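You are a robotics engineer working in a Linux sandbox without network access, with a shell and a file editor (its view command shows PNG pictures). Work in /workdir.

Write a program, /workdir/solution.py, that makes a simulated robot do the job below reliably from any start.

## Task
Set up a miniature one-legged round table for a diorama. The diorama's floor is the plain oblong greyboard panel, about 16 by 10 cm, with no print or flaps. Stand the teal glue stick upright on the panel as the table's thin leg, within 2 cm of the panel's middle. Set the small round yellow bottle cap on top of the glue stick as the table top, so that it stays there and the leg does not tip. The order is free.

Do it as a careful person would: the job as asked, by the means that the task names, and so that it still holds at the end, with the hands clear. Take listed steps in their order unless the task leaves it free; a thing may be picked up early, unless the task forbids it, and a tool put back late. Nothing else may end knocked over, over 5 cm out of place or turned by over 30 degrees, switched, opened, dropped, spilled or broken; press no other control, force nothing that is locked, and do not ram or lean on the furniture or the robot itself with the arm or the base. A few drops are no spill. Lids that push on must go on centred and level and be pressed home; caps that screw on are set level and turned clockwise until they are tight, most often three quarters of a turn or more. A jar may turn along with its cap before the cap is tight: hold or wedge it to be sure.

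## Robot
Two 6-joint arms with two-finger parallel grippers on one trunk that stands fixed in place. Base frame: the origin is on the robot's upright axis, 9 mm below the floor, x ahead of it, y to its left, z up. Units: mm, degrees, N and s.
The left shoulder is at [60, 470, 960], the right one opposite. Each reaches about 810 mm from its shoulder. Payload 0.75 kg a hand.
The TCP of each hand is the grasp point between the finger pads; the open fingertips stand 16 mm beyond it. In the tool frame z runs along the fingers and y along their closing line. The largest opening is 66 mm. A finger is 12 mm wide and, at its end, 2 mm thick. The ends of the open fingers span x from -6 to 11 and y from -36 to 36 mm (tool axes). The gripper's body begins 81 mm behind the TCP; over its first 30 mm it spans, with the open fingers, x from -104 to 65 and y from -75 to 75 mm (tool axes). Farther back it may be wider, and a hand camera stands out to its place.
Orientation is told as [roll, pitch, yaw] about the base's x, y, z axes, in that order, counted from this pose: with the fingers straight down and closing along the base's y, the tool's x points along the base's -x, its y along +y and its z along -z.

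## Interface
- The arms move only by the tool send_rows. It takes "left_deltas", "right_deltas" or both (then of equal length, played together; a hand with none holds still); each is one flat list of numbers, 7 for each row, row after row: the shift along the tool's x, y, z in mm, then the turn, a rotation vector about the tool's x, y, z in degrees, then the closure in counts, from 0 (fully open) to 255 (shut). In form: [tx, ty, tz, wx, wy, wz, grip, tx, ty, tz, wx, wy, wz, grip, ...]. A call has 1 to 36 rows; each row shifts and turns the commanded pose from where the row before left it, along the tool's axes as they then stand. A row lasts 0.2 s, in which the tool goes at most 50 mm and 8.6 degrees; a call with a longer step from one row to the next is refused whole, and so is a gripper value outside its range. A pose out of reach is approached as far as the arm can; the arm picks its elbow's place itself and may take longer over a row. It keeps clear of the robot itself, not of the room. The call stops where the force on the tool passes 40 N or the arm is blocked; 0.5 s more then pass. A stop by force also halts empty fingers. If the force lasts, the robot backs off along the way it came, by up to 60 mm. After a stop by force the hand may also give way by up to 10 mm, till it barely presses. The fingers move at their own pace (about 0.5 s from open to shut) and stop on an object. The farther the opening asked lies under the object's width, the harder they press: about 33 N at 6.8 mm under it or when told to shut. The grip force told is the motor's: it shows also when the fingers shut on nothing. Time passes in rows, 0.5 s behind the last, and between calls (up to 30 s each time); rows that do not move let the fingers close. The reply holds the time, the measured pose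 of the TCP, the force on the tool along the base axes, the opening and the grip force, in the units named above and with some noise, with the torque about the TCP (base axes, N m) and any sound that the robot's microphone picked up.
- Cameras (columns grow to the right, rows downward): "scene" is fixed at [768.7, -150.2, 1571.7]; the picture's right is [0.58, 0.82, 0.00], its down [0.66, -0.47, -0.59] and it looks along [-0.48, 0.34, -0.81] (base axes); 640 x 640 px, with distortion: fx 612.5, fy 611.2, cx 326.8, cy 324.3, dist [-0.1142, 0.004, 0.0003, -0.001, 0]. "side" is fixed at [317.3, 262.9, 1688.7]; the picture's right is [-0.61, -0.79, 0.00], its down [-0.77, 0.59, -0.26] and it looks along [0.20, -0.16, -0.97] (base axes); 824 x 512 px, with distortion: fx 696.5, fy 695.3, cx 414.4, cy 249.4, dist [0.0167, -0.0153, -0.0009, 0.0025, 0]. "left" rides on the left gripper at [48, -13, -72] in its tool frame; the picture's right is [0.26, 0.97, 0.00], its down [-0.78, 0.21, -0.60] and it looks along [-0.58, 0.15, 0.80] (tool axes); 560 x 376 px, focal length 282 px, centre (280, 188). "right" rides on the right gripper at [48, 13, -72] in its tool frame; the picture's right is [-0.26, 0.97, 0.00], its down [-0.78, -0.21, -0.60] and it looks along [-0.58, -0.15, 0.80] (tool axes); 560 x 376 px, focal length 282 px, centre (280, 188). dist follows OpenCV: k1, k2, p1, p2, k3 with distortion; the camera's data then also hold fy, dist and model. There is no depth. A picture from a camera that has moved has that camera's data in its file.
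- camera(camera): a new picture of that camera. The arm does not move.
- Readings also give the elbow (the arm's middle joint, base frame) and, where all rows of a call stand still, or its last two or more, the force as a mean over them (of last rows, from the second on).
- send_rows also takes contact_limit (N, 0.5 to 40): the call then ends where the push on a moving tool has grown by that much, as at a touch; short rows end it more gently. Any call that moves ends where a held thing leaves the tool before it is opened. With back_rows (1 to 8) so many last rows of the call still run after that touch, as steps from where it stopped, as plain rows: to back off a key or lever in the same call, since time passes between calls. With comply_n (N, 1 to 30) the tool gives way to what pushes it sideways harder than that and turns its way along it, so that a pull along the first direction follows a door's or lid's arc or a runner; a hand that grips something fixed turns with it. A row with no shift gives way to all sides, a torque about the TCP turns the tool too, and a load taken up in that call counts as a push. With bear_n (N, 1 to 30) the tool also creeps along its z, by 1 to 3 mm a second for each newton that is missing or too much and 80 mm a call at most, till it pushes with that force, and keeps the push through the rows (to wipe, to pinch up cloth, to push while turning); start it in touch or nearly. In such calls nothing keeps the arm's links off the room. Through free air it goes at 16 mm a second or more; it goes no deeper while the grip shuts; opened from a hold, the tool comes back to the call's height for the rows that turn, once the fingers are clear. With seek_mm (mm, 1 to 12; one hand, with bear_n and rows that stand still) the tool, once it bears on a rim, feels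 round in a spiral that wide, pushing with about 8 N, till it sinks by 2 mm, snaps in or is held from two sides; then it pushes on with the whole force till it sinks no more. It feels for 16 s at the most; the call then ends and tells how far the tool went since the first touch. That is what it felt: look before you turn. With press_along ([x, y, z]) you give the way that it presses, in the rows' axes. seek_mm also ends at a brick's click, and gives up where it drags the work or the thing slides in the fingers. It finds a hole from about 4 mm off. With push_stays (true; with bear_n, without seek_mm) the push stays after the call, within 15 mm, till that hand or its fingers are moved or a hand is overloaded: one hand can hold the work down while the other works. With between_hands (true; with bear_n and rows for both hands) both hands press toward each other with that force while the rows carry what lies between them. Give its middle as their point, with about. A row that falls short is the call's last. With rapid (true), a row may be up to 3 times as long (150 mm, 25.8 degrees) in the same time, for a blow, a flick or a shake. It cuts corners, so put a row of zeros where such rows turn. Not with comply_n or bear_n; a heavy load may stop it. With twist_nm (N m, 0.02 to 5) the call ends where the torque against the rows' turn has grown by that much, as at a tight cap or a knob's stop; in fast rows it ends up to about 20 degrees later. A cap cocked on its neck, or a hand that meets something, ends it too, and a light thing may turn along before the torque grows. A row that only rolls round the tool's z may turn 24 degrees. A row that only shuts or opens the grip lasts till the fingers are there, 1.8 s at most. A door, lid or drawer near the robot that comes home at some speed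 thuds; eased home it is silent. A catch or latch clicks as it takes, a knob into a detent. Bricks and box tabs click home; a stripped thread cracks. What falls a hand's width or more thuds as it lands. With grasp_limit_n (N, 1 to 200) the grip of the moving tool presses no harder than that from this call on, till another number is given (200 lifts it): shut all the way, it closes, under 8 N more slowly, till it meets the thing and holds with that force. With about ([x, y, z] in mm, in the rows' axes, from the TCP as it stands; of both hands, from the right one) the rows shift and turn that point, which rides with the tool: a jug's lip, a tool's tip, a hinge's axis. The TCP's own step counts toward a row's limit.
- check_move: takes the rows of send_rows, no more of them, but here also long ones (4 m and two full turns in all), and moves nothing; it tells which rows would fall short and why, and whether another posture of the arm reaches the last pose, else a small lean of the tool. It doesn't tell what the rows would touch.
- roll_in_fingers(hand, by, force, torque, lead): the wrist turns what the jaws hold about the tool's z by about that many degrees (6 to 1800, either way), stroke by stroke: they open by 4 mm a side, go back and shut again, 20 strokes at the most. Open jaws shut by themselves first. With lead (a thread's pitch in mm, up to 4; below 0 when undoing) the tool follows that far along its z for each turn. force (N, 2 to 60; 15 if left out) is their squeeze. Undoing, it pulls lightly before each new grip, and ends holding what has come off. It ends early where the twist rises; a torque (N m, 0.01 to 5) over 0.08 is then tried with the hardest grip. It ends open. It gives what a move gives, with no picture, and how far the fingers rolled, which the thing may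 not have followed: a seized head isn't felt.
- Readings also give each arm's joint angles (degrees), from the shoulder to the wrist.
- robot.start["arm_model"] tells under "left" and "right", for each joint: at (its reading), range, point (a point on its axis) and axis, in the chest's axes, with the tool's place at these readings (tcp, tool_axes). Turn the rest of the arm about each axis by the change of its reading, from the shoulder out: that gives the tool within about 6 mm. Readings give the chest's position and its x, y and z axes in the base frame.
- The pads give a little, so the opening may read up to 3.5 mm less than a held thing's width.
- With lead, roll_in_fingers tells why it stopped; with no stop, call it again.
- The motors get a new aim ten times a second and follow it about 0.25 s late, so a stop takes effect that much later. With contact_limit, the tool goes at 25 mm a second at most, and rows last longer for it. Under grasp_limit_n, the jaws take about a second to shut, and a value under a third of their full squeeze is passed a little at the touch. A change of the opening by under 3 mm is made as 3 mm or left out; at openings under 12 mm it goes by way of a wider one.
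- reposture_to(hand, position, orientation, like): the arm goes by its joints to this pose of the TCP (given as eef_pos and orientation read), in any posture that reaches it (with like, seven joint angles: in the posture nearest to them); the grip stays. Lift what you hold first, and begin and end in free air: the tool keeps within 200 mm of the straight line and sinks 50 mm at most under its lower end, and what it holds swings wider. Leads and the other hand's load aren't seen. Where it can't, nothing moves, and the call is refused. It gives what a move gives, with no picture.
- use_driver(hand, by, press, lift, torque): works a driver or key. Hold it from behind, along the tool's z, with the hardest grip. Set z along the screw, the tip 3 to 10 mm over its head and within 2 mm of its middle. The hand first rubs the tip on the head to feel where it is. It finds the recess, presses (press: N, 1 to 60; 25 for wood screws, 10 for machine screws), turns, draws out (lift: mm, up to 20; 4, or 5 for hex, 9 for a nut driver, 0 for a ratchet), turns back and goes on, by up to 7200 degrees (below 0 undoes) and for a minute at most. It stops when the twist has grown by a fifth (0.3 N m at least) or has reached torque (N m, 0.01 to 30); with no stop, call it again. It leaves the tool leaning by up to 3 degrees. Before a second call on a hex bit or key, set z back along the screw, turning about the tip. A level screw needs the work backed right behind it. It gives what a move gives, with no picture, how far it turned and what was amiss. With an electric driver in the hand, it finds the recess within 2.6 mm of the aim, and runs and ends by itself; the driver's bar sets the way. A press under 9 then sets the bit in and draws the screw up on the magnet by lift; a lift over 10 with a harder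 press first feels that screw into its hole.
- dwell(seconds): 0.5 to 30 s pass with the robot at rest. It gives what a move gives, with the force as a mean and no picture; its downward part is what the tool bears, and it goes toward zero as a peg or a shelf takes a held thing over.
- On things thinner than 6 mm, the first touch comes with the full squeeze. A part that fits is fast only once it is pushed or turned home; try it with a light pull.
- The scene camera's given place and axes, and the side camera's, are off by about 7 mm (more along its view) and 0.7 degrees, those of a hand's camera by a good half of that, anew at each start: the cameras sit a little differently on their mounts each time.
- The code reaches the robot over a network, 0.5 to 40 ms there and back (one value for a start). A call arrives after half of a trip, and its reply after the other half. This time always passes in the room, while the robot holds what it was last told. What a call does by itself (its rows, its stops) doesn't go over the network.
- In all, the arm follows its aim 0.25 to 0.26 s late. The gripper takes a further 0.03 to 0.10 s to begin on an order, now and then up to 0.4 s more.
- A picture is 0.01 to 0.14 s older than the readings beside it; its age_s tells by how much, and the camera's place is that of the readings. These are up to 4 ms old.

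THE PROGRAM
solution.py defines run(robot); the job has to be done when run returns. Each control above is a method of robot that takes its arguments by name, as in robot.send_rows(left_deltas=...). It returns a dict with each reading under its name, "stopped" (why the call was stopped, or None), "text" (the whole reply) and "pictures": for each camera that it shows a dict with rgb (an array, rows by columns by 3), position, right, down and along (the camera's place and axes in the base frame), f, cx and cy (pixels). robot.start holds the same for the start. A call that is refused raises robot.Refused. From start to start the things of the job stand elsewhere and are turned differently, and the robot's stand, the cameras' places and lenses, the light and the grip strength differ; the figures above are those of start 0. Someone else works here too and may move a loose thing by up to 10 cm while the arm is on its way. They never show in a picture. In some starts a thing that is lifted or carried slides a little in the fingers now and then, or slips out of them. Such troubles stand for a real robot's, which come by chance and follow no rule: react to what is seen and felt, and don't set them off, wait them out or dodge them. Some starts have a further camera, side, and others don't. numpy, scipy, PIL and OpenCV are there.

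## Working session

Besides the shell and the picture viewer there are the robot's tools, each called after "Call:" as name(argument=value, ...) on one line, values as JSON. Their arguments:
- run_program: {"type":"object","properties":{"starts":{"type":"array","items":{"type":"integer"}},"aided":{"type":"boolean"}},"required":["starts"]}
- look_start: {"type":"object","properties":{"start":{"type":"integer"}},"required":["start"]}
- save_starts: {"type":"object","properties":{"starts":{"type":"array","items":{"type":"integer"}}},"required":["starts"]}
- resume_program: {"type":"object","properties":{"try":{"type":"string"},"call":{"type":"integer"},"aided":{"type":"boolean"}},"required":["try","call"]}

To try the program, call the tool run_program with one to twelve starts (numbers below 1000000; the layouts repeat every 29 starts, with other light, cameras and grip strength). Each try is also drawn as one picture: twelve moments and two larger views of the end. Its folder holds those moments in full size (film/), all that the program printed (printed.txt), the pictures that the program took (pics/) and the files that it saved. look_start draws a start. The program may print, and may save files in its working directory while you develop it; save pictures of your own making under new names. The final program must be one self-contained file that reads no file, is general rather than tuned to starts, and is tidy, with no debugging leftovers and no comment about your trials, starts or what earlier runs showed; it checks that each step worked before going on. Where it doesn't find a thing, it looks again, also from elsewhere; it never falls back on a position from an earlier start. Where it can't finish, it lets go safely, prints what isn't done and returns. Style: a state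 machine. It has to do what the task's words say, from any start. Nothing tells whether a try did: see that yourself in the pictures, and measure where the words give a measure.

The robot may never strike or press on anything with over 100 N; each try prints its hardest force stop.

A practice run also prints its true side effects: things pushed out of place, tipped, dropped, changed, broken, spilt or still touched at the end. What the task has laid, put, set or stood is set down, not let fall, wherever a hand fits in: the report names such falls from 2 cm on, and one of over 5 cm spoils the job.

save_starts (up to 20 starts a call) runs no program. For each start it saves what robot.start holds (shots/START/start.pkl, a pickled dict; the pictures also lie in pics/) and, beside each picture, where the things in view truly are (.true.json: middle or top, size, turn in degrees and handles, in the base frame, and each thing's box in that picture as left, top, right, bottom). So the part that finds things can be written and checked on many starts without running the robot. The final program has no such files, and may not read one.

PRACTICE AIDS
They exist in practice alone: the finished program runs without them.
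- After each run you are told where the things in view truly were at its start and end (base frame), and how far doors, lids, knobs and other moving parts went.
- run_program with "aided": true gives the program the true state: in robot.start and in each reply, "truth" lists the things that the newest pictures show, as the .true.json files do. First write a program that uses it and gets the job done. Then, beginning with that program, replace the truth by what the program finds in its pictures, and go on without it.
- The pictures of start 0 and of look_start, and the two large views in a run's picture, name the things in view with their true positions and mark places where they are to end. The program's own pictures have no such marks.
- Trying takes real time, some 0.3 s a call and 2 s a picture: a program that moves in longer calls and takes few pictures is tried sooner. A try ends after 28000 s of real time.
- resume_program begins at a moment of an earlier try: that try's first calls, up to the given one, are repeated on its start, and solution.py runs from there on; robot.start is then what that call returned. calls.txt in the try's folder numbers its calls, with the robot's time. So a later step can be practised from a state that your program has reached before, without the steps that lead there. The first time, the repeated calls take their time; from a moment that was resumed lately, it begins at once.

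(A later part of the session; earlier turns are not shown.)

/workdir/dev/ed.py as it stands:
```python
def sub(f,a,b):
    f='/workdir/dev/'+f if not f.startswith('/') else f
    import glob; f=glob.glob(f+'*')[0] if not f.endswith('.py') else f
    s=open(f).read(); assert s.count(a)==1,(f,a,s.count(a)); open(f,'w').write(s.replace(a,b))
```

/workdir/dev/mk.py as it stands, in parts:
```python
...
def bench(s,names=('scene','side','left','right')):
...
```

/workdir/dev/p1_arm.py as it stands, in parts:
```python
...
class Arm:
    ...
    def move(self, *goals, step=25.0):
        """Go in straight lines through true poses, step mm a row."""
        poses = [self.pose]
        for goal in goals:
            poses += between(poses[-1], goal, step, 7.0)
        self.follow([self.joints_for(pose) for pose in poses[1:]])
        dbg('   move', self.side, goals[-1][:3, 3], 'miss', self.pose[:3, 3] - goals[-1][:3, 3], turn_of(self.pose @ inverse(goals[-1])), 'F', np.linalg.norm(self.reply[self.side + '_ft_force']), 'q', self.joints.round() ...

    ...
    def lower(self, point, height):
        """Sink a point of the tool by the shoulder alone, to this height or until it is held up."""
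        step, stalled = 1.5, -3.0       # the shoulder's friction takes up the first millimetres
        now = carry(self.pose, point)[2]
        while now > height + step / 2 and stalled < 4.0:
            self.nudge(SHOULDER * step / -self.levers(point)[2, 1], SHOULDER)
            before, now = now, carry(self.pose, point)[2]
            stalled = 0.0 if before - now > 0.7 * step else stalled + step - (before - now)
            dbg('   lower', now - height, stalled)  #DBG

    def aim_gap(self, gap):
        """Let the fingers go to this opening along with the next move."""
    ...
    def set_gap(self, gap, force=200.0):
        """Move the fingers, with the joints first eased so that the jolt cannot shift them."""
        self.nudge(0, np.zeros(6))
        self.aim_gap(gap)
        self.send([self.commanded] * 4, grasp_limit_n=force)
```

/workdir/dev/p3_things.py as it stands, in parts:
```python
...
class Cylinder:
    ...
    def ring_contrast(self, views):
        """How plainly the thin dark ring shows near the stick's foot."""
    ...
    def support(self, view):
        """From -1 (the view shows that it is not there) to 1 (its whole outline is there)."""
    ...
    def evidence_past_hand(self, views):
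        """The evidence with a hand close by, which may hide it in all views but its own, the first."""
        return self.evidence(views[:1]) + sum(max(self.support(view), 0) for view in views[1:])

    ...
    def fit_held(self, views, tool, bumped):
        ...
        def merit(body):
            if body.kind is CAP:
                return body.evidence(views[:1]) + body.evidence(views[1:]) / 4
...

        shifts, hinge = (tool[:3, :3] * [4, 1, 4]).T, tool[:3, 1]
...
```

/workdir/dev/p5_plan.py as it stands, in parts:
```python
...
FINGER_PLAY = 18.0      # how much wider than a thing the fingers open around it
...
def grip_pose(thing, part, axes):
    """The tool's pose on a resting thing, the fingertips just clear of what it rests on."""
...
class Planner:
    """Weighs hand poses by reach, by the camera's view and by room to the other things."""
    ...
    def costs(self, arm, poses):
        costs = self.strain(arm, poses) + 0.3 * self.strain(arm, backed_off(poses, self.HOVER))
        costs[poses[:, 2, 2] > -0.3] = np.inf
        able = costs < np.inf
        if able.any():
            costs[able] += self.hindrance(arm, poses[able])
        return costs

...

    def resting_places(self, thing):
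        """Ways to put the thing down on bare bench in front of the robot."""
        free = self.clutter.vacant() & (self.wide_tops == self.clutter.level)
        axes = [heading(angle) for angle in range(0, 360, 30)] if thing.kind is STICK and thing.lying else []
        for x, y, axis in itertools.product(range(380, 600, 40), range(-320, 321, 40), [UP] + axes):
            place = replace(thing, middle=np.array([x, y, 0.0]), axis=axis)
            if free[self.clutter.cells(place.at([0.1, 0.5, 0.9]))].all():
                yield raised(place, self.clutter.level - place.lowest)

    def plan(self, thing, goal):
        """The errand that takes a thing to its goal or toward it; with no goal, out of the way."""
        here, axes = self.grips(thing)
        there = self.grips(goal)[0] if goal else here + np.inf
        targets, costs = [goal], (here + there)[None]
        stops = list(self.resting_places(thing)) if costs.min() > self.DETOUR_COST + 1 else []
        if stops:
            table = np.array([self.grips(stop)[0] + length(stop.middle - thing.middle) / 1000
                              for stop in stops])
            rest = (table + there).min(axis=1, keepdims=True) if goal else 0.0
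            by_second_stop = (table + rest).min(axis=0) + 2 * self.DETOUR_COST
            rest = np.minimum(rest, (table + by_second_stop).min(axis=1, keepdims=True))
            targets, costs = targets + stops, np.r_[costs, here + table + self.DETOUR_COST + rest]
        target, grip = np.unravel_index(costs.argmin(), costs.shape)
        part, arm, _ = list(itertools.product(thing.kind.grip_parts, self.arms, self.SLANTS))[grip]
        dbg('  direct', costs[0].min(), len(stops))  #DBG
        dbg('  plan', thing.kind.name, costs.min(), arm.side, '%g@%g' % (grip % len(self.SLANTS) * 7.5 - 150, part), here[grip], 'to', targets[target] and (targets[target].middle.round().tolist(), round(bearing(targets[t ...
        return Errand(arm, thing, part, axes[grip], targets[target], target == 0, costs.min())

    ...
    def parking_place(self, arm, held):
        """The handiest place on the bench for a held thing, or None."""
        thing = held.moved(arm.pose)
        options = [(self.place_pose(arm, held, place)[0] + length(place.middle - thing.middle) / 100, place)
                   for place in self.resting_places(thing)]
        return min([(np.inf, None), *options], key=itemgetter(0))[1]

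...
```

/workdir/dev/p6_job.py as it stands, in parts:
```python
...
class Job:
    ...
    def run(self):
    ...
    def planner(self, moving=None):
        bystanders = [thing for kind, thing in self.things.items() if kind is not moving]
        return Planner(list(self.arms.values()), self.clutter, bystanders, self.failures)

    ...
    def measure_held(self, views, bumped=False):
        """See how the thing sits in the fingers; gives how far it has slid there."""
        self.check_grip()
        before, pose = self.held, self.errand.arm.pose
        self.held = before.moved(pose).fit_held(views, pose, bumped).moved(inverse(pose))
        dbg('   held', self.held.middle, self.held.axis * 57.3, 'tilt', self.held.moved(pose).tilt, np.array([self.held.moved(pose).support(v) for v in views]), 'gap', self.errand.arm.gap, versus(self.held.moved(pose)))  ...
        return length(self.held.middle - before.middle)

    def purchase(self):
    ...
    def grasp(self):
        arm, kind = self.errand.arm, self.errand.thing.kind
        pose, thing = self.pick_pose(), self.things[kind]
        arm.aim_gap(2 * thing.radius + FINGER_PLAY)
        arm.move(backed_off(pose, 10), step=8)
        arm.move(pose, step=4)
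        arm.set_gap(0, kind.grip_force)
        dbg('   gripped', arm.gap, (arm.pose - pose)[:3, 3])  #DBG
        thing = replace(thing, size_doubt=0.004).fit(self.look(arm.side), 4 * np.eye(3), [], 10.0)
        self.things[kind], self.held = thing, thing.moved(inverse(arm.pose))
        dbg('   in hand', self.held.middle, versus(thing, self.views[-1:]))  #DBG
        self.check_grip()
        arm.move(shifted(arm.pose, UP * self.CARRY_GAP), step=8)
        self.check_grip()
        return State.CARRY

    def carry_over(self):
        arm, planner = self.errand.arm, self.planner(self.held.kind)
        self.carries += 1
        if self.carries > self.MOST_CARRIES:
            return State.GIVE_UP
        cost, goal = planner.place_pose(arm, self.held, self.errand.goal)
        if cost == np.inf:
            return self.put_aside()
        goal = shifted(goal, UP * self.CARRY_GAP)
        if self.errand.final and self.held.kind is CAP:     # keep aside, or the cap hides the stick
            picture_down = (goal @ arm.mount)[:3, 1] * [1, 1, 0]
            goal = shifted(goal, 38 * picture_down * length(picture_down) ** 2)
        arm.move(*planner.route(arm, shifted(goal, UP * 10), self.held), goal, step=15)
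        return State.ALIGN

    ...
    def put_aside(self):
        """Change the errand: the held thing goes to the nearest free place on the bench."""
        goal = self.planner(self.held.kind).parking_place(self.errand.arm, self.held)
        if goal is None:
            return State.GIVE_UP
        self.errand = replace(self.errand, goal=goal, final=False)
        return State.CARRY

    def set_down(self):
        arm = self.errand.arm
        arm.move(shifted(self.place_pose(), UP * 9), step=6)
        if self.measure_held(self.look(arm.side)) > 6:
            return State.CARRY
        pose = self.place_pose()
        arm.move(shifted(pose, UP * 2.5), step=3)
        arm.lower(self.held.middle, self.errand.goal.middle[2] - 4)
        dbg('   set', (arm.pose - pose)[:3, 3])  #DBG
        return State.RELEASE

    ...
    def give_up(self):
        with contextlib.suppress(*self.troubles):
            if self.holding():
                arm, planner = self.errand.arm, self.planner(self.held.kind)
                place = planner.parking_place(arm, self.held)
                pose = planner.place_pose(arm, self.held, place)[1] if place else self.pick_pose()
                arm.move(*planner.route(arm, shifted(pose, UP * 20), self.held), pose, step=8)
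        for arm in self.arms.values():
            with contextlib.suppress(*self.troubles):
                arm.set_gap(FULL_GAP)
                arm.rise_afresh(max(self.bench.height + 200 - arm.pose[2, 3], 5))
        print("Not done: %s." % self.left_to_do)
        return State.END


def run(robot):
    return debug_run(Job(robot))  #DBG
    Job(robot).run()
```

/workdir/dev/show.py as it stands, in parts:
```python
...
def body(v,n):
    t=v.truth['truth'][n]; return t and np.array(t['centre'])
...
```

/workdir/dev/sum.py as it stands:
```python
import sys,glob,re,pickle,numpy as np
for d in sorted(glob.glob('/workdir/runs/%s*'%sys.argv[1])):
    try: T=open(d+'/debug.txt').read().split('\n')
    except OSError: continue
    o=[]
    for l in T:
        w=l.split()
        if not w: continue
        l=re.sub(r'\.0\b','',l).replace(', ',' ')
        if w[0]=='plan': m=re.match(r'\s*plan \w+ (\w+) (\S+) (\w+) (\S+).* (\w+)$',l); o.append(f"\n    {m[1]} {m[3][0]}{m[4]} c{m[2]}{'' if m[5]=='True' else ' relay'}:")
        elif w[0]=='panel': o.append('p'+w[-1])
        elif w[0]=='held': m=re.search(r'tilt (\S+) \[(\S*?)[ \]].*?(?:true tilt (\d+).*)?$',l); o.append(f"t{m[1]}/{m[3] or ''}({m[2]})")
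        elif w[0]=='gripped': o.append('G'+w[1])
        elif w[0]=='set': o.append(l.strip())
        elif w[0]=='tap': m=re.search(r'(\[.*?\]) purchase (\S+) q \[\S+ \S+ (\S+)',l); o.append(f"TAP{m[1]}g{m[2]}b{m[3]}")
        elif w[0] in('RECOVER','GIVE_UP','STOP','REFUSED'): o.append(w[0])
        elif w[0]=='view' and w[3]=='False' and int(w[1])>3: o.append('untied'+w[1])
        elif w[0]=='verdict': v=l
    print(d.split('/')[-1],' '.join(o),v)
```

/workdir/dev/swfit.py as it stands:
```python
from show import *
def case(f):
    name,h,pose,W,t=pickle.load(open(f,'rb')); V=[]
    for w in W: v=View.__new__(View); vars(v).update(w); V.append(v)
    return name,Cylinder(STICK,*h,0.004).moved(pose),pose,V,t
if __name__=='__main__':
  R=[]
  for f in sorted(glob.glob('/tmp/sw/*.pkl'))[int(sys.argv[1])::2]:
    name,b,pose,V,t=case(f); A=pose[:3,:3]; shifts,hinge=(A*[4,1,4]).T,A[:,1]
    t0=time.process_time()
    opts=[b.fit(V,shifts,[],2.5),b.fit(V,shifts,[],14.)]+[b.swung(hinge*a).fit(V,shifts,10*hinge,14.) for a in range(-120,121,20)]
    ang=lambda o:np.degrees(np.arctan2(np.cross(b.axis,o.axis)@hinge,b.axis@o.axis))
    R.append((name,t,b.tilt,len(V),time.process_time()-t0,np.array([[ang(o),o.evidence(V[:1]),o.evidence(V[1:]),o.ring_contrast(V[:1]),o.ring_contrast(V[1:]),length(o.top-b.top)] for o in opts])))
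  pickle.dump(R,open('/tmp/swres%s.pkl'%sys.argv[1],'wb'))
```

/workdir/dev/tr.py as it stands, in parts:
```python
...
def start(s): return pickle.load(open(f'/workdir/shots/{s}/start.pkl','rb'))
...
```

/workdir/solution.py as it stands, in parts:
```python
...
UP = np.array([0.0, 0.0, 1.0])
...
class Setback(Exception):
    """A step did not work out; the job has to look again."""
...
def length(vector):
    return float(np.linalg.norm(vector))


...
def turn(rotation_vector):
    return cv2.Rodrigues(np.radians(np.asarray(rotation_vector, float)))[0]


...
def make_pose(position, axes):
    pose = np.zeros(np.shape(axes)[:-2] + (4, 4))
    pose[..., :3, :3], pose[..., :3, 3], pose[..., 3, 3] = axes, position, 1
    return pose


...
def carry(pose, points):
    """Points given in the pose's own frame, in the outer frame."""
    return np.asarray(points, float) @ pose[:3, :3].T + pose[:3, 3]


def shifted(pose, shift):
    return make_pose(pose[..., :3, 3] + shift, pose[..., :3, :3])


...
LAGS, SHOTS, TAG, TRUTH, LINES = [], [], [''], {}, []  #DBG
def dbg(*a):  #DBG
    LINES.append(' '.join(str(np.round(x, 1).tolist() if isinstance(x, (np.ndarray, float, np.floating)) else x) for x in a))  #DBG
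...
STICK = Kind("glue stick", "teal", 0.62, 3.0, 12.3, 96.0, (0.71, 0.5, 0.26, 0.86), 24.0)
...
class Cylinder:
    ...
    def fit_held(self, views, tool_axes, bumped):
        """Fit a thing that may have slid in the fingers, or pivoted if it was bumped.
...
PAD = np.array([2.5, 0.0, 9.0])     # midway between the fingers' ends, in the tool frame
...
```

```bash
cd /workdir/dev && diff ../bak/v2/p3_things.py p3_things.py; python - <<'E'
from ed import sub
sub('p3_things.py','''            return body.evidence_past_hand(views) + 2 * body.ring_contrast(views)
''','''            open_views = [view for view in views if body.support(view) > 0.15]
            return body.evidence_past_hand(views) + 2 * body.ring_contrast(open_views)
''')
E
(timeout 560 python swtest.py 0 > /tmp/t0.log 2>&1 & timeout 560 python swtest.py 1 > /tmp/t1.log 2>&1; wait); sort /tmp/t0.log /tmp/t1.log
```

```text
215,216c215,219
<     def fit_held(self, views, tool_axes, bumped):
<         """Fit a thing that may have slid in the fingers, or pivoted if it was bumped.
---
>     def other_holds(self, tool):
>         """The stick pinched at any place along it and swivelled by any angle that it can be."""
>         axes = [turn(tool[:3, 1] * angle) @ self.axis for angle in range(-130, 131, 10)]
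>         return [replace(self, middle=carry(tool, PAD) + axis * along, axis=axis)
>                 for axis in axes for along in np.linspace(-0.5, 0.5, 13) * self.height]
218c221,225
<         The view of the holding hand comes first and counts most.
---
>     def fit_held(self, views, tool, bumped):
>         """Fit a thing that may have slid or swivelled in the fingers.
> 
>         The view of the holding hand comes first.  The more a hold differs from the
>         present one, the more plainly it has to show.
220,221c227,233
<         shifts, hinge = (tool_axes * [4, 1, 4]).T, tool_axes[:, 1]
<         swings = (tool_axes * [0.2, 1.3, 0.2]).T if self.kind is CAP else []
---
>         def merit(body):
>             if body.kind is CAP:
>                 return body.evidence(views[:1]) + body.evidence(views[1:]) / 4
>             return body.evidence_past_hand(views) + 2 * body.ring_contrast(views)
> 
>         shifts, hinge = (tool[:3, :3] * [4, 1, 4]).T, tool[:3, 1]
>         swings = (tool[:3, :3] * [0.2, 1.3, 0.2]).T if self.kind is CAP else []
226c238,245
<         merits = [body.evidence(views[:1]) + body.evidence(views[1:]) / 4 - doubt for body, doubt in options]
---
>         if self.kind is STICK:
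>             options += [(replace(self, middle=self.at(part)).fit(views, shifts, [], 10.0), 0.25)
>                         for part in (0.27, 0.73)]
>         if self.kind is STICK and len(views) > 1:       # a single view does not tell its slant
>             likely = sorted(self.other_holds(tool), key=merit)[-6:]
>             options += [(body.fit(views, shifts, play, 10.0), 0.5)
>                         for body in likely for play in ([], 10 * hinge)]
>         merits = [merit(body) - doubt for body, doubt in options]
  miss 020_start74_43 4 by 22 -> 22 foot 29 tilt 90 [ 0.5 -0.   0.   0. ] 0.00 [ 0.3 -0.3  0.  -0.4] 0.20
  miss 020_start74_48 4 by -14 -> -14 foot 24 tilt 85 [0.5 0.2 0.  0.3] 0.16 [ 0.4  0.3  0.  -0. ] 0.00
  miss 020_start74_53 4 by -17 -> 13 foot 22 tilt 85 [ 0.5  0.4  0.  -0. ] 0.00 [0.3 0.3 0.  0.3] 0.24
  miss 020_start74_53 4 by 98 -> 8 foot 14 tilt 85 [ 0.5  0.4  0.  -0. ] 0.00 [0.4 0.2 0.  0.1] 0.29
  miss 020_start78_20 4 by 13 -> 13 foot 21 tilt 98 [ 0.6  0.3  0.2 -0.2] 0.06 [ 0.4  0.5  0.1 -0.1] 0.00
  miss 020_start79_11 4 by 18 -> 18 foot 26 tilt 1 [ 0.4  0.5 -0.1 -0.1] 0.28 [ 0.5  0.3 -0.   0. ] 0.00
  miss 021_start95_43 4 by -23 -> -23 foot 28 tilt 0 [ 0.5  0.   0.1 -0.3] 0.36 [ 0.3 -0.3 -0.2 -0.7] 0.00
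  miss 021_start95_87 4 by 88 -> 8 foot 9 tilt 0 [ 0.7 -0.   0.5  0.1] 0.56 [0.7 0.  0.5 0.2] 0.37
  miss 022_start136_23 4 by -17 -> -17 foot 25 tilt 90 [ 0.6 -0.9  0.4  0.2] 0.47 [ 0.8 -0.8  0.5  0.2] 0.38
  miss 022_start136_23 4 by 58 -> -12 foot 16 tilt 90 [ 0.6 -0.9  0.4  0.2] 0.47 [ 0.7 -0.8  0.5  0.3] 0.46
  miss 024_start163_11 4 by -24 -> 16 foot 24 tilt 0 [ 0.3 -0.1  0.7 -0.1] 0.31 [ 0.7 -0.2  0.3  0.4] 0.00
  miss 024_start163_11 4 by 93 -> 9 foot 14 tilt 0 [ 0.3 -0.1  0.7 -0.1] 0.31 [ 0.7 -0.2  0.6 -0.1] 0.01
  miss 024_start163_15 4 by -30 -> 9 foot 14 tilt 0 [ 0.3 -0.2  0.7 -0. ] 0.37 [ 0.7 -0.2  0.5 -0. ] 0.02
  miss 024_start163_15 4 by 19 -> 19 foot 29 tilt 0 [ 0.3 -0.2  0.7 -0. ] 0.37 [ 0.7 -0.2  0.2 -0. ] 0.00
  miss 025_start11602_11 4 by 18 -> 18 foot 28 tilt 1 [ 0.5 -0.1  0.4  0.4] 0.07 [ 0.2 -0.4  0.5  0.4] 0.05
  miss 025_start2902_11 4 by 20 -> 20 foot 30 tilt 1 [ 0.4 -0.4  0.5  0.4] 0.08 [ 0.3 -0.5  0.5  0.4] 0.06
  miss 029_start2003_11 4 by 14 -> 14 foot 22 tilt 1 [0.5 0.4 0.4 0.6] 0.17 [0.6 0.3 0.4 0.4] 0.15
  miss 029_start2003_11 4 by 18 -> 18 foot 27 tilt 1 [0.5 0.4 0.4 0.6] 0.17 [0.5 0.3 0.4 0.4] 0.10
 [ 1.3  2.5  4.6 15.1]
 [ 2.8  3.4  3.6  3.8]]
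98 [[ 0.9  1.8  4.3  9.9]
CHANGED 020_start74_74 1 4 swivel 0 foot 32.0 [-0.3  0.2 -0.   0.2] [0.3 0.6 0.8 0.4]
CHANGED 020_start74_78 1 1 swivel 0 foot 33.6 [-0.5] [0.3]
CHANGED 023_start150_23 None 4 swivel 0 foot 24.3 [-0.3  0.  -0.2 -0.7] [ 0.5  0.4  1.  -1. ]
CHANGED 023_start150_27 None 1 swivel 0 foot 27.8 [-0.2] [0.5]
CHANGED 025_start5802_12 None 3 swivel 9 foot 15.1 [ 0.5 -0.7  0.1] [ 0.7 -0.7  0.2]
CHANGED 025_start5802_9 None 3 swivel 10 foot 16.4 [ 0.5 -0.7 -0.1] [ 0.7 -0.7  0.2]
CHANGED 033_start602103_155 None 4 swivel 8 foot 11.6 [0.5 0.6 0.4 0.3] [0.6 0.8 0.6 0.5]
```

```bash
cd /workdir/dev && python - <<'E'
from ed import sub
sub('p1_arm.py','"""Sink a point of the tool by the shoulder alone, to this height or until it is held up."""','"""Sink a point of the tool by the shoulder alone; tells whether it was held up above this height."""')
sub('p1_arm.py','''            dbg('   lower', now - height, stalled)  #DBG
''','''            dbg('   lower', now - height, stalled)  #DBG
        return stalled >= 4.0
''')
sub('p5_plan.py','def resting_places(self, thing):','def resting_places(self, thing, may_lie):')
sub('p5_plan.py','if thing.kind is STICK and thing.lying else []','if thing.kind is STICK and may_lie else []')
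sub('p5_plan.py','list(self.resting_places(thing))','list(self.resting_places(thing, thing.lying))')
sub('p5_plan.py','''for place in self.resting_places(thing)]
        return min([(np.inf, None), *options], key=itemgetter(0))[1]''','''for place in self.resting_places(thing, may_lie=True)]
        return min([(np.inf, None), *options], key=itemgetter(0))''')
sub('p5_plan.py','"""The handiest place on the bench for a held thing, or None."""','"""The cost of the handiest place on the bench for a held thing, and that place or None."""')
sub('p6_job.py','''        return length(self.held.middle - before.middle)
''','''        return max(length(self.held.foot - before.foot), length(self.held.top - before.top))
''')
sub('p6_job.py','gives how far it has slid there."""','gives how far an end of it has moved there."""')
sub('p6_job.py','''        if cost == np.inf:
            return self.put_aside()
''','''        dbg('  place cost', cost, self.errand.cost)  #DBG
        if cost > self.errand.cost + Planner.DETOUR_COST:   # the hold no longer suits the goal
            return self.put_aside()
''')
sub('p6_job.py','''        goal = self.planner(self.held.kind).parking_place(self.errand.arm, self.held)
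''','''        cost, goal = self.planner(self.held.kind).parking_place(self.errand.arm, self.held)
        dbg('ASIDE', cost, goal and (goal.middle.round().tolist(), goal.tilt))  #DBG
''')
sub('p6_job.py','replace(self.errand, goal=goal, final=False)','replace(self.errand, goal=goal, final=False, cost=cost)')
sub('p6_job.py','''        arm.lower(self.held.middle, self.errand.goal.middle[2] - 4)
''','''        depth = 12.0 * self.carries     # each attempt feels farther down
        if not arm.lower(self.held.middle, self.errand.goal.middle[2] - depth):
            raise Setback("the %s did not touch down" % self.held.kind.name)
''')
sub('p6_job.py','place = planner.parking_place(arm, self.held)\n','place = planner.parking_place(arm, self.held)[1]\n')
sub('p6_job.py','''self.held), pose, step=8)
''','''self.held), pose, step=8)
                arm.lower(self.held.middle, self.bench.height)
''')
sub('sum.py',"('RECOVER','GIVE_UP','STOP','REFUSED'): o.append(w[0])","('RECOVER','GIVE_UP','STOP','REFUSED','ASIDE'): o.append(w[0])\n        elif w[0]=='REGRIP': o.append(l)")
E
python - <<'E'
from swfit import *
for f in sorted(glob.glob('/tmp/sw/03[234]*.pkl')):
    name,b,pose,V,t=case(f); o=b.fit_held(V,pose,False); print(name,len(V),'tilt %.0f -> %.0f'%(b.tilt,o.tilt),t)
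E
# practice-only build: the first hold of the stick is retaken at another slant without the program being told
cat > inject.py <<'E'
import sys,subprocess
subprocess.run('sh /workdir/dev/build.sh',shell=True)
s=open('/workdir/solution.py').read()
a='''        arm.move(shifted(arm.pose, UP * self.CARRY_GAP), step=8)
'''
assert s.count(a)==1
s=s.replace(a,'''        if kind is STICK and self.errand.final and not hasattr(self, 'regripped'):
            self.regripped = True
            p = carry(pose, PAD); want = [25, 45, 70, 55][int(abs(self.robot.start['left_eef_pos'][0]) * 10) % 4]
            for size in range(want, 10, -10):
                opts = []
                for sg in (-1, 1):
                    T = turn(pose[:3, 1] * sg * size); P = make_pose(p - T @ p, T) @ pose
                    opts.append((self.planner(STICK).costs(arm, P[None])[0], sg * size, P))
                c, ang, P = min(opts, key=itemgetter(0))
                if c < 9:
                    dbg('REGRIP', ang, c)
                    arm.set_gap(2 * thing.radius + FINGER_PLAY); arm.move(shifted(arm.pose, UP * 5), shifted(P, UP * 5), grip_pose(thing, self.errand.part, P[:3, :3]), step=4); arm.set_gap(0, kind.grip_force)
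                    BLIND[0] = %s
                    break
'''%(sys.argv[1] if len(sys.argv)>1 else 0)+a)
s=s.replace("def dbg(*a):","BLIND = [0]\ndef blind():\n    BLIND[0] -= 1\n    return BLIND[0] >= 0\ndef dbg(*a):")
s=s.replace("if self.kind is STICK and len(views) > 1:","if self.kind is STICK and len(views) > 1 and not blind():")
open('/workdir/solution.py','w').write(s)
E
python inject.py 0; python -c "import ast;ast.parse(open('/workdir/solution.py').read())" && echo ok
```

```text
032_start167463_11 4 tilt 0 -> 0 1
032_start167463_15 1 tilt 1 -> 1 1
032_start279688_11 4 tilt 0 -> 0 0
032_start279688_15 1 tilt 0 -> 0 0
032_start423273_11 4 tilt 1 -> 1 1
032_start423273_15 1 tilt 0 -> 0 1
032_start49474_11 4 tilt 0 -> 0 0
032_start49474_15 1 tilt 0 -> 0 0
033_start602103_109 4 tilt 1 -> 69 None
033_start602103_114 1 tilt 0 -> 0 None
033_start602103_116 4 tilt 0 -> 69 None
033_start602103_121 1 tilt 0 -> 0 None
033_start602103_150 4 tilt 1 -> 9 None
033_start602103_155 4 tilt 1 -> 7 None
033_start602103_160 1 tilt 1 -> 1 None
034_start602103_71 4 tilt 90 -> 90 90
034_start602103_75 1 tilt 90 -> 90 90
034_start602103_83 4 tilt 0 -> 0 1
034_start602103_87 1 tilt 0 -> 0 1
okTraceback (most recent call last):
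  File "/workdir/dev/inject.py", line 7, in <module>
    s=s.replace(a,'''        if kind is STICK and self.errand.final and not hasattr(self, 'regripped'):
                  ~~~~~~~~~~~~~~~~~~~~~~~~~~~~~~~~~~~~~~~~~~~~~~~~~~~~~~~~~~~~~~~~~~~~~~~~~~~~~~~~~~~~~
    ...<12 lines>...
                        break
                        ~~~~~
    '''%(sys.argv[1] if len(sys.argv)>1 else 0)+a)
    ~~~^^~~~~~~~~~~~~~~~~~~~~~~~~~~~~~~~~~~~~~~
ValueError: unsupported format character ']' (0x5d) at index 229
```

Call:
run_program(starts=[315357,350089,366692,805739,91737,186612,327059,344361], aided=true)

```text
start 315357: the program ran to its end; ended at 159 s after 108 calls; force stops 0; side effects: none; picture: runs/036_start315357/film.png
truly, at the start (base frame, mm): glue stick middle [459.0, 220.0, 857.0], turned -7.0 degrees; greyboard panel middle [523.0, 22.0, 810.0], turned 178.0 degrees; lid middle [566.0, -96.0, 815.0], turned 88.0 degrees; lot stamp middle [639.0, 353.0, 846.0], turned 178.0 degrees; water bottle middle [519.0, 598.0, 915.0], turned -138.0 degrees; blank wall middle [732.0, 308.0, 809.0], turned to 0.0 degrees (shut 0.0, open 90.0); blank wall middle [733.0, 308.0, 811.0], turned to 0.0 degrees (shut 0.0, open 90.0); blank wall middle [734.0, 313.0, 812.0], turned to 0.0 degrees (shut 0.0, open 90.0); blank wall middle [735.0, 314.0, 814.0], turned to 0.0 degrees (shut 0.0, open 90.0); greyboard blank middle [800.0, 319.0, 812.0], turned 95.0 degrees; greyboard blank middle [801.0, 321.0, 814.0], turned 96.0 degrees; blank wall middle [790.0, 383.0, 811.0], turned to -0.0 degrees (shut 0.0, open 90.0); blank wall middle [806.0, 253.0, 812.0], turned to 0.0 degrees (shut 0.0, open 90.0); blank wall middle [808.0, 255.0, 814.0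], turned to 0.0 degrees (shut 0.0, open 90.0); blank wall middle [794.0, 387.0, 814.0], turned to -0.0 degrees (shut 0.0, open 90.0); blank wall middle [805.0, 249.0, 809.0], turned to 0.0 degrees (shut 0.0, open 90.0)
truly, at the end (base frame, mm): glue stick middle [522.0, 21.0, 859.0], turned -91.0 degrees; greyboard panel middle [523.0, 22.0, 810.0], turned 178.0 degrees; lid middle [522.0, 21.0, 904.0], turned 78.0 degrees; grey cord middle [556.0, -389.0, 811.0]; water bottle middle [519.0, 598.0, 915.0], turned -138.0 degrees
truly, parts that move: blank wall turns from 0 (shut) to 90 (open) degrees: 0 at the start, 0 to 0 on the way, 0 at the end; blank wall turns from 0 (shut) to 90 (open) degrees: 0 at the start, 0 to 0 on the way, 0 at the end; blank wall turns from 0 (shut) to 90 (open) degrees: 0 at the start, 0 to 0 on the way, 0 at the end; blank wall turns from 0 (shut) to 90 (open) degrees: 0 at the start, 0 to 0 on the way, 0 at the end; blank wall turns from 0 (shut) to 90 (open) degrees: -0 at the start, -0 to -0 on the way, -0 at the end; blank wall turns from 0 (shut) to 90 (open) degrees: 0 at the start, 0 to 0 on the way, 0 at the end; blank wall turns from 0 (shut) to 90 (open) degrees: 0 at the start, 0 to 0 on the way, 0 at the end; blank wall turns from 0 (shut) to 90 (open) degrees: -0 at the start, -0 to -0 on the way, -0 at the end
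Done: the stick stands 1 mm from the panel's middle with the cap on top.

start 350089: the program ran to its end; ended at 144 s after 104 calls; force stops 0; side effects: none; picture: runs/036_start350089/film.png
truly, at the start (base frame, mm): glue stick middle [433.0, 195.0, 842.0], turned 51.0 degrees; greyboard panel middle [482.0, 45.0, 796.0], turned -104.0 degrees; lid middle [367.0, -168.0, 801.0], turned 85.0 degrees; water bottle middle [535.0, 369.0, 901.0], turned 132.0 degrees; lot stamp middle [469.0, 275.0, 832.0], turned 175.0 degrees; blank wall middle [708.0, 310.0, 800.0], turned to 0.0 degrees (shut 0.0, open 90.0); blank wall middle [707.0, 309.0, 798.0], turned to 0.0 degrees (shut 0.0, open 90.0); blank wall middle [706.0, 304.0, 797.0], turned to 0.0 degrees (shut 0.0, open 90.0); blank wall middle [705.0, 304.0, 795.0], turned to 0.0 degrees (shut 0.0, open 90.0); blank wall middle [634.0, -125.0, 795.0], turned to 0.0 degrees (shut 0.0, open 90.0); blank wall middle [767.0, 375.0, 797.0], turned to -0.0 degrees (shut 0.0, open 90.0); greyboard blank middle [774.0, 313.0, 800.0], turned 92.0 degrees; blank wall middle [772.0, 379.0, 800.0], turned to -0.0 degrees (shut 0.0, open 90.0); blank wall middle [771.0, 377.0, 798.0], turned to -0.0 degrees (shut 0.0, open 90.0); grey cord middle [450.0, -430.0, 796.0]; blank wall middle [775.0, 245.0, 798.0], turned to 0.0 degrees (shut 0.0, open 90.0)
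truly, at the end (base frame, mm): glue stick middle [483.0, 45.0, 844.0], turned 32.0 degrees; greyboard panel middle [482.0, 45.0, 796.0], turned -104.0 degrees; lid middle [482.0, 44.0, 887.0], turned -175.0 degrees; water bottle middle [535.0, 369.0, 901.0], turned 132.0 degrees; lot stamp middle [469.0, 275.0, 832.0], turned 175.0 degrees; grey cord middle [450.0, -430.0, 796.0]; long lilac cover middle [484.0, -667.0, 973.0], turned 127.0 degrees; long lilac cover middle [482.0, -658.0, 947.0], turned 127.0 degrees; long lilac cover middle [480.0, -663.0, 954.0], turned 128.0 degrees; long lilac cover middle [482.0, -663.0, 956.0], turned 127.0 degrees; long lilac cover middle [485.0, -667.0, 968.0], turned 127.0 degrees; long lilac cover middle [484.0, -666.0, 963.0], turned 127.0 degrees; long lilac cover middle [481.0, -657.0, 939.0], turned 127.0 degrees; long lilac cover middle [481.0, -658.0, 942.0], turned 127.0 degrees; long lilac cover middle [487.0, -670.0, 976.0], turned 127.0 degrees; long lilac cover middle [485.0, -669.0, 971.0], turned 127.0 degrees
truly, parts that move: blank wall turns from 0 (shut) to 90 (open) degrees: 0 at the start, 0 to 0 on the way, 0 at the end; blank wall turns from 0 (shut) to 90 (open) degrees: 0 at the start, 0 to 0 on the way, 0 at the end; blank wall turns from 0 (shut) to 90 (open) degrees: 0 at the start, 0 to 0 on the way, 0 at the end; blank wall turns from 0 (shut) to 90 (open) degrees: 0 at the start, 0 to 0 on the way, 0 at the end; blank wall turns from 0 (shut) to 90 (open) degrees: 0 at the start, 0 to 0 on the way, 0 at the end; blank wall turns from 0 (shut) to 90 (open) degrees: -0 at the start, -0 to -0 on the way, -0 at the end; blank wall turns from 0 (shut) to 90 (open) degrees: -0 at the start, -0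 to -0 on the way, -0 at the end; blank wall turns from 0 (shut) to 90 (open) degrees: -0 at the start, -0 to -0 on the way, -0 at the end
Done: the stick stands 1 mm from the panel's middle with the cap on top.

start 366692: the program ran to its end; ended at 219 s after 178 calls; force stops 0; side effects: none; picture: runs/036_start366692/film.png
truly, at the start (base frame, mm): glue stick middle [512.0, 201.0, 843.0], turned 30.0 degrees; greyboard panel middle [569.0, 1.0, 793.0], turned 63.0 degrees; lid middle [569.0, -177.0, 799.0], turned 96.0 degrees; lot stamp middle [586.0, 277.0, 830.0], turned -174.0 degrees; water bottle middle [568.0, 471.0, 899.0], turned -48.0 degrees; tape roll middle [751.0, 213.0, 864.0], turned to 0.0 degrees (shut 0.0, open 360.0)
truly, at the end (base frame, mm): glue stick middle [565.0, 1.0, 845.0], turned -31.0 degrees; greyboard panel middle [569.0, 1.0, 793.0], turned 63.0 degrees; lid middle [565.0, 1.0, 892.0], turned 168.0 degrees; water bottle middle [568.0, 471.0, 899.0], turned -48.0 degrees; lot stamp middle [586.0, 277.0, 830.0], turned -174.0 degrees; long lilac cover middle [631.0, -560.0, 971.0], turned 138.0 degrees; long lilac cover middle [626.0, -557.0, 952.0], turned 138.0 degrees; long lilac cover middle [627.0, -552.0, 944.0], turned 138.0 degrees; long lilac cover middle [628.0, -556.0, 954.0], turned 138.0 degrees; long lilac cover middle [631.0, -560.0, 966.0], turned 138.0 degrees; long lilac cover middle [630.0, -559.0, 961.0], turned 138.0 degrees; long lilac cover middle [626.0, -552.0, 940.0], turned 138.0 degrees; long lilac cover middle [626.0, -551.0, 937.0], turned 138.0 degrees; long lilac cover middle [632.0, -561.0, 968.0], turned 137.0 degrees; long lilac cover middle [626.0,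 -554.0, 942.0], turned 138.0 degrees; long lilac cover middle [627.0, -557.0, 949.0], turned 138.0 degrees
truly, parts that move: tape roll turns from 0 (shut) to 360 (open) degrees: 0 at the start, 0 to 0 on the way, 0 at the end; blank wall turns from 0 (shut) to 90 (open) degrees: 0 at the start, 0 to 0 on the way, 0 at the end; blank wall turns from 0 (shut) to 90 (open) degrees: 0 at the start, 0 to 0 on the way, 0 at the end; blank wall turns from 0 (shut) to 90 (open) degrees: 0 at the start, 0 to 0 on the way, 0 at the end; blank wall turns from 0 (shut) to 90 (open) degrees: 0 at the start, 0 to 0 on the way, 0 at the end; blank wall turns from 0 (shut) to 90 (open) degrees: 0 at the start, 0 to 0 on the way, 0 at the end; blank wall turns from 0 (shut) to 90 (open) degrees: 0 at the start, 0 to 0 on the way, 0 at the end; blank wall turns from 0 (shut) to 90 (open) degrees: 0 at the start, 0 to 0 on the way, 0 at the end
Done: the stick stands 3 mm from the panel's middle with the cap on top.

start 805739: the program ran to its end; ended at 150 s after 98 calls; force stops 0; side effects: none; picture: runs/036_start805739/film.png
truly, at the start (base frame, mm): glue stick middle [610.0, 80.0, 846.0], turned -67.0 degrees; greyboard panel middle [429.0, -76.0, 801.0], turned 58.0 degrees; lid middle [535.0, -267.0, 806.0], turned 89.0 degrees; water bottle middle [592.0, 312.0, 906.0], turned -144.0 degrees; lot stamp middle [605.0, 182.0, 837.0], turned 179.0 degrees
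truly, at the end (base frame, mm): glue stick middle [428.0, -76.0, 848.0], turned -86.0 degrees; greyboard panel middle [429.0, -76.0, 801.0], turned 58.0 degrees; lid middle [428.0, -76.0, 890.0], turned 139.0 degrees; water bottle middle [592.0, 312.0, 906.0], turned -144.0 degrees; grey cord middle [559.0, -366.0, 802.0]; lot stamp middle [605.0, 182.0, 837.0], turned 179.0 degrees
truly, parts that move: tape roll turns from 0 (shut) to 360 (open) degrees: 0 at the start, 0 to 0 on the way, 0 at the end; blank wall turns from 0 (shut) to 90 (open) degrees: 0 at the start, 0 to 0 on the way, 0 at the end; blank wall turns from 0 (shut) to 90 (open) degrees: 0 at the start, 0 to 0 on the way, 0 at the end; blank wall turns from 0 (shut) to 90 (open) degrees: 0 at the start, 0 to 0 on the way, 0 at the end; blank wall turns from 0 (shut) to 90 (open) degrees: 0 at the start, 0 to 0 on the way, 0 at the end; blank wall turns from 0 (shut) to 90 (open) degrees: 0 at the start, 0 to 0 on the way, 0 at the end; blank wall turns from 0 (shut) to 90 (open) degrees: 0 at the start, 0 to 0 on the way, 0 at the end; blank wall turns from 0 (shut) to 90 (open) degrees: 0 at the start, 0 to 0 on the way, 0 at the end
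Done: the stick stands 1 mm from the panel's middle with the cap on top.

start 91737: the program ran to its end; ended at 149 s after 95 calls; force stops 0; side effects: none; picture: runs/036_start91737/film.png
truly, at the start (base frame, mm): glue stick middle [522.0, 229.0, 804.0], turned -135.0 degrees; greyboard panel middle [428.0, 183.0, 793.0], turned 2.0 degrees; lid middle [495.0, 0.0, 799.0], turned 86.0 degrees; water bottle middle [487.0, 487.0, 899.0], turned 143.0 degrees; lot stamp middle [590.0, 444.0, 830.0], turned 176.0 degrees; blank wall middle [612.0, -109.0, 793.0], turned to 0.0 degrees (shut 0.0, open 90.0); blank wall middle [679.0, 327.0, 798.0], turned to 0.0 degrees (shut 0.0, open 90.0); blank wall middle [678.0, 326.0, 796.0], turned to 0.0 degrees (shut 0.0, open 90.0); blank wall middle [677.0, 321.0, 795.0], turned to 0.0 degrees (shut 0.0, open 90.0); blank wall middle [675.0, 321.0, 793.0], turned to 0.0 degrees (shut 0.0, open 90.0); blank wall middle [689.0, -56.0, 793.0], turned to 0.0 degrees (shut 0.0, open 90.0); greyboard blank middle [677.0, -121.0, 793.0], turned 80.0 degrees; blank wall middle [737.0, 393.0, 795.0], turned to -0.0 degrees (shut 0.0, open 90.0); blank wall middle [741.0, 397.0, 798.0], turned to -0.0 degrees (shut 0.0, open 90.0); blank wall middle [741.0, 395.0, 796.0], turned to -0.0 degrees (shut 0.0, open 90.0); blank wall middle [665.0, -186.0, 793.0], turned to 0.0 degrees (shut 0.0, open 90.0)
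truly, at the end (base frame, mm): glue stick middle [428.0, 182.0, 846.0], turned 140.0 degrees; greyboard panel middle [429.0, 183.0, 793.0], turned 2.0 degrees; lid middle [427.0, 183.0, 895.0], turned 155.0 degrees; water bottle middle [487.0, 487.0, 899.0], turned 143.0 degrees; grey cord middle [498.0, -404.0, 794.0]; long lilac cover middle [470.0, -653.0, 971.0], turned 128.0 degrees; long lilac cover middle [467.0, -645.0, 945.0], turned 128.0 degrees; long lilac cover middle [465.0, -649.0, 952.0], turned 128.0 degrees; long lilac cover middle [467.0, -649.0, 954.0], turned 128.0 degrees; long lilac cover middle [470.0, -653.0, 966.0], turned 128.0 degrees; long lilac cover middle [469.0, -652.0, 961.0], turned 128.0 degrees; long lilac cover middle [466.0, -643.0, 937.0], turned 128.0 degrees; long lilac cover middle [466.0, -644.0, 940.0], turned 128.0 degrees; long lilac cover middle [472.0, -656.0, 974.0], turned 128.0 degrees; long lilac cover middle [471.0, -655.0, 969.0], turned 127.0 degrees; long lilac cover middle [471.0, -650.0, 957.0], turned 128.0 degrees
truly, parts that move: blank wall turns from 0 (shut) to 90 (open) degrees: 0 at the start, 0 to 0 on the way, 0 at the end; blank wall turns from 0 (shut) to 90 (open) degrees: 0 at the start, 0 to 0 on the way, 0 at the end; blank wall turns from 0 (shut) to 90 (open) degrees: 0 at the start, 0 to 0 on the way, 0 at the end; blank wall turns from 0 (shut) to 90 (open) degrees: 0 at the start, 0 to 0 on the way, 0 at the end; blank wall turns from 0 (shut) to 90 (open) degrees: 0 at the start, 0 to 0 on the way, 0 at the end; blank wall turns from 0 (shut) to 90 (open) degrees: 0 at the start, 0 to 0 on the way, 0 at the end; blank wall turns from 0 (shut) to 90 (open) degrees: -0 at the start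, -0 to -0 on the way, -0 at the end; blank wall turns from 0 (shut) to 90 (open) degrees: -0 at the start, -0 to -0 on the way, -0 at the end
Done: the stick stands 1 mm from the panel's middle with the cap on top.

start 186612: the program ran to its end; ended at 216 s after 133 calls; force stops 0; side effects: none; picture: runs/036_start186612/film.png
truly, at the start (base frame, mm): glue stick middle [470.0, 190.0, 807.0], turned -100.0 degrees; greyboard panel middle [450.0, 68.0, 796.0], turned 80.0 degrees; lid middle [490.0, -199.0, 801.0], turned 89.0 degrees; lot stamp middle [559.0, 250.0, 832.0], turned 179.0 degrees; water bottle middle [545.0, 392.0, 901.0], turned 117.0 degrees; blank wall middle [616.0, -82.0, 796.0], turned to 0.0 degrees (shut 0.0, open 90.0); grey cord middle [541.0, -362.0, 797.0]; blank wall middle [674.0, -156.0, 796.0], turned to 0.0 degrees (shut 0.0, open 90.0); tape roll middle [714.0, 120.0, 867.0], turned to 0.0 degrees (shut 0.0, open 360.0); greyboard blank middle [682.0, -91.0, 796.0], turned 83.0 degrees; blank wall middle [690.0, -25.0, 796.0], turned to 0.0 degrees (shut 0.0, open 90.0); blank wall middle [656.0, 351.0, 796.0], turned to 0.0 degrees (shut 0.0, open 90.0); blank wall middle [657.0, 351.0, 797.0], turned to 0.0 degrees (shut 0.0, open 90.0)
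truly, at the end (base frame, mm): glue stick middle [448.0, 70.0, 849.0], turned -142.0 degrees; greyboard panel middle [450.0, 68.0, 796.0], turned 80.0 degrees; lid middle [448.0, 69.0, 898.0], turned -160.0 degrees; water bottle middle [545.0, 392.0, 901.0], turned 117.0 degrees; lot stamp middle [559.0, 250.0, 832.0], turned 179.0 degrees; grey cord middle [541.0, -362.0, 797.0]; long lilac cover middle [502.0, -625.0, 947.0], turned 131.0 degrees; long lilac cover middle [506.0, -633.0, 969.0], turned 131.0 degrees; long lilac cover middle [508.0, -636.0, 976.0], turned 131.0 degrees; long lilac cover middle [506.0, -630.0, 959.0], turned 131.0 degrees; long lilac cover middle [502.0, -625.0, 942.0], turned 131.0 degrees; long lilac cover middle [501.0, -624.0, 940.0], turned 131.0 degrees; long lilac cover middle [506.0, -633.0, 961.0], turned 131.0 degrees; long lilac cover middle [500.0, -620.0, 930.0], turned 131.0 degrees; long lilac cover middle [502.0, -622.0, 935.0], turned 132.0 degrees; long lilac cover middle [499.0, -618.0, 923.0], turned 131.0 degrees
truly, parts that move: blank wall turns from 0 (shut) to 90 (open) degrees: 0 at the start, 0 to 0 on the way, 0 at the end; blank wall turns from 0 (shut) to 90 (open) degrees: 0 at the start, 0 to 0 on the way, 0 at the end; tape roll turns from 0 (shut) to 360 (open) degrees: 0 at the start, 0 to 0 on the way, 0 at the end; blank wall turns from 0 (shut) to 90 (open) degrees: 0 at the start, 0 to 0 on the way, 0 at the end; blank wall turns from 0 (shut) to 90 (open) degrees: 0 at the start, 0 to 0 on the way, 0 at the end; blank wall turns from 0 (shut) to 90 (open) degrees: 0 at the start, 0 to 0 on the way, 0 at the end; blank wall turns from 0 (shut) to 90 (open) degrees: 0 at the start, 0 to 0 on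 the way, 0 at the end; blank wall turns from 0 (shut) to 90 (open) degrees: 0 at the start, 0 to 0 on the way, 0 at the end
Setback in CARRY: the left arm was stopped (stopped in row 8 (left hand): the held thing left the tool; the commanded pose is now the measured one)
Setback in CARRY: the left arm was stopped (stopped in row 6 (left hand): the held thing left the tool; the commanded pose is now the measured one)
Done: the stick stands 2 mm from the panel's middle with the cap on top.

start 327059: the program ran to its end; ended at 141 s after 83 calls; force stops 0; side effects: none; picture: runs/036_start327059/film.png
truly, at the start (base frame, mm): glue stick middle [470.0, 190.0, 807.0], turned -100.0 degrees; greyboard panel middle [450.0, 68.0, 796.0], turned 80.0 degrees; lid middle [490.0, -199.0, 801.0], turned 89.0 degrees; lot stamp middle [559.0, 250.0, 832.0], turned 179.0 degrees; water bottle middle [545.0, 392.0, 901.0], turned 117.0 degrees; blank wall middle [616.0, -82.0, 796.0], turned to 0.0 degrees (shut 0.0, open 90.0)
truly, at the end (base frame, mm): glue stick middle [449.0, 69.0, 849.0], turned 110.0 degrees; greyboard panel middle [450.0, 68.0, 796.0], turned 80.0 degrees; lid middle [450.0, 69.0, 898.0], turned -175.0 degrees; water bottle middle [545.0, 392.0, 901.0], turned 117.0 degrees; lot stamp middle [559.0, 250.0, 832.0], turned 179.0 degrees; long lilac cover middle [506.0, -634.0, 974.0], turned 131.0 degrees; long lilac cover middle [506.0, -633.0, 969.0], turned 131.0 degrees; long lilac cover middle [502.0, -625.0, 947.0], turned 131.0 degrees; grey cord middle [541.0, -362.0, 797.0]; long lilac cover middle [503.0, -630.0, 957.0], turned 131.0 degrees; long lilac cover middle [501.0, -630.0, 954.0], turned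 132.0 degrees; long lilac cover middle [505.0, -632.0, 964.0], turned 131.0 degrees; long lilac cover middle [508.0, -636.0, 976.0], turned 131.0 degrees; long lilac cover middle [507.0, -635.0, 971.0], turned 131.0 degrees; long lilac cover middle [506.0, -630.0, 959.0], turned 131.0 degrees; long lilac cover middle [502.0, -625.0, 942.0], turned 131.0 degrees
truly, parts that move: blank wall turns from 0 (shut) to 90 (open) degrees: 0 at the start, 0 to 0 on the way, 0 at the end; blank wall turns from 0 (shut) to 90 (open) degrees: 0 at the start, 0 to 0 on the way, 0 at the end; blank wall turns from 0 (shut) to 90 (open) degrees: 0 at the start, 0 to 0 on the way, 0 at the end; blank wall turns from 0 (shut) to 90 (open) degrees: 0 at the start, 0 to 0 on the way, 0 at the end; blank wall turns from 0 (shut) to 90 (open) degrees: 0 at the start, 0 to 0 on the way, 0 at the end; tape roll turns from 0 (shut) to 360 (open) degrees: 0 at the start, 0 to 0 on the way, 0 at the end; blank wall turns from 0 (shut) to 90 (open) degrees: 0 at the start, 0 to 0 on the way, 0 at the end; blank wall turns from 0 (shut) to 90 (open) degrees: 0 at the start, 0 to 0 on the way, 0 at the end
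Done: the stick stands 1 mm from the panel's middle with the cap on top.

start 344361: the program ran to its end; ended at 140 s after 97 calls; force stops 0; side effects: none; picture: runs/036_start344361/film.png
truly, at the start (base frame, mm): glue stick middle [416.0, 327.0, 849.0], turned 46.0 degrees; greyboard panel middle [480.0, 197.0, 802.0], turned -19.0 degrees; lid middle [518.0, -1.0, 808.0], turned 97.0 degrees; water bottle middle [367.0, 584.0, 908.0], turned -144.0 degrees; lot stamp middle [525.0, 452.0, 839.0], turned -173.0 degrees; blank wall middle [645.0, -17.0, 802.0], turned to 0.0 degrees (shut 0.0, open 90.0); blank wall middle [626.0, 423.0, 805.0], turned to 0.0 degrees (shut 0.0, open 90.0); blank wall middle [624.0, 418.0, 802.0], turned to 0.0 degrees (shut 0.0, open 90.0); blank wall middle [627.0, 424.0, 807.0], turned to 0.0 degrees (shut 0.0, open 90.0); blank wall middle [626.0, 418.0, 804.0], turned to 0.0 degrees (shut 0.0, open 90.0)
truly, at the end (base frame, mm): glue stick middle [478.0, 195.0, 851.0], turned 35.0 degrees; greyboard panel middle [480.0, 197.0, 802.0], turned -19.0 degrees; lid middle [477.0, 196.0, 895.0], turned 166.0 degrees; water bottle middle [367.0, 584.0, 908.0], turned -144.0 degrees; lot stamp middle [525.0, 452.0, 839.0], turned -173.0 degrees; grey cord middle [579.0, -301.0, 803.0]; long lilac cover middle [606.0, -570.0, 954.0], turned 139.0 degrees; long lilac cover middle [606.0, -570.0, 949.0], turned 139.0 degrees; long lilac cover middle [605.0, -569.0, 946.0], turned 139.0 degrees; long lilac cover middle [614.0, -580.0, 983.0], turned 139.0 degrees; long lilac cover middle [604.0, -565.0, 937.0], turned 139.0 degrees; long lilac cover middle [611.0, -575.0, 966.0], turned 139.0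 degrees; long lilac cover middle [607.0, -575.0, 956.0], turned 139.0 degrees; long lilac cover middle [606.0, -568.0, 942.0], turned 139.0 degrees; long lilac cover middle [601.0, -562.0, 922.0], turned 138.0 degrees; long lilac cover middle [605.0, -565.0, 932.0], turned 139.0 degrees
truly, parts that move: blank wall turns from 0 (shut) to 90 (open) degrees: 0 at the start, 0 to 0 on the way, 0 at the end; blank wall turns from 0 (shut) to 90 (open) degrees: 0 at the start, 0 to 0 on the way, 0 at the end; blank wall turns from 0 (shut) to 90 (open) degrees: 0 at the start, 0 to 0 on the way, 0 at the end; blank wall turns from 0 (shut) to 90 (open) degrees: 0 at the start, 0 to 0 on the way, 0 at the end; blank wall turns from 0 (shut) to 90 (open) degrees: 0 at the start, 0 to 0 on the way, 0 at the end; blank wall turns from 0 (shut) to 90 (open) degrees: 0 at the start, 0 to 0 on the way, 0 at the end; blank wall turns from 0 (shut) to 90 (open) degrees: 0 at the start, 0 to 0 on the way, 0 at the end; blank wall turns from 0 (shut) to 90 (open) degrees: 0 at the start, 0 to 0 on the way, 0 at the end
Done: the stick stands 1 mm from the panel's middle with the cap on top.
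```

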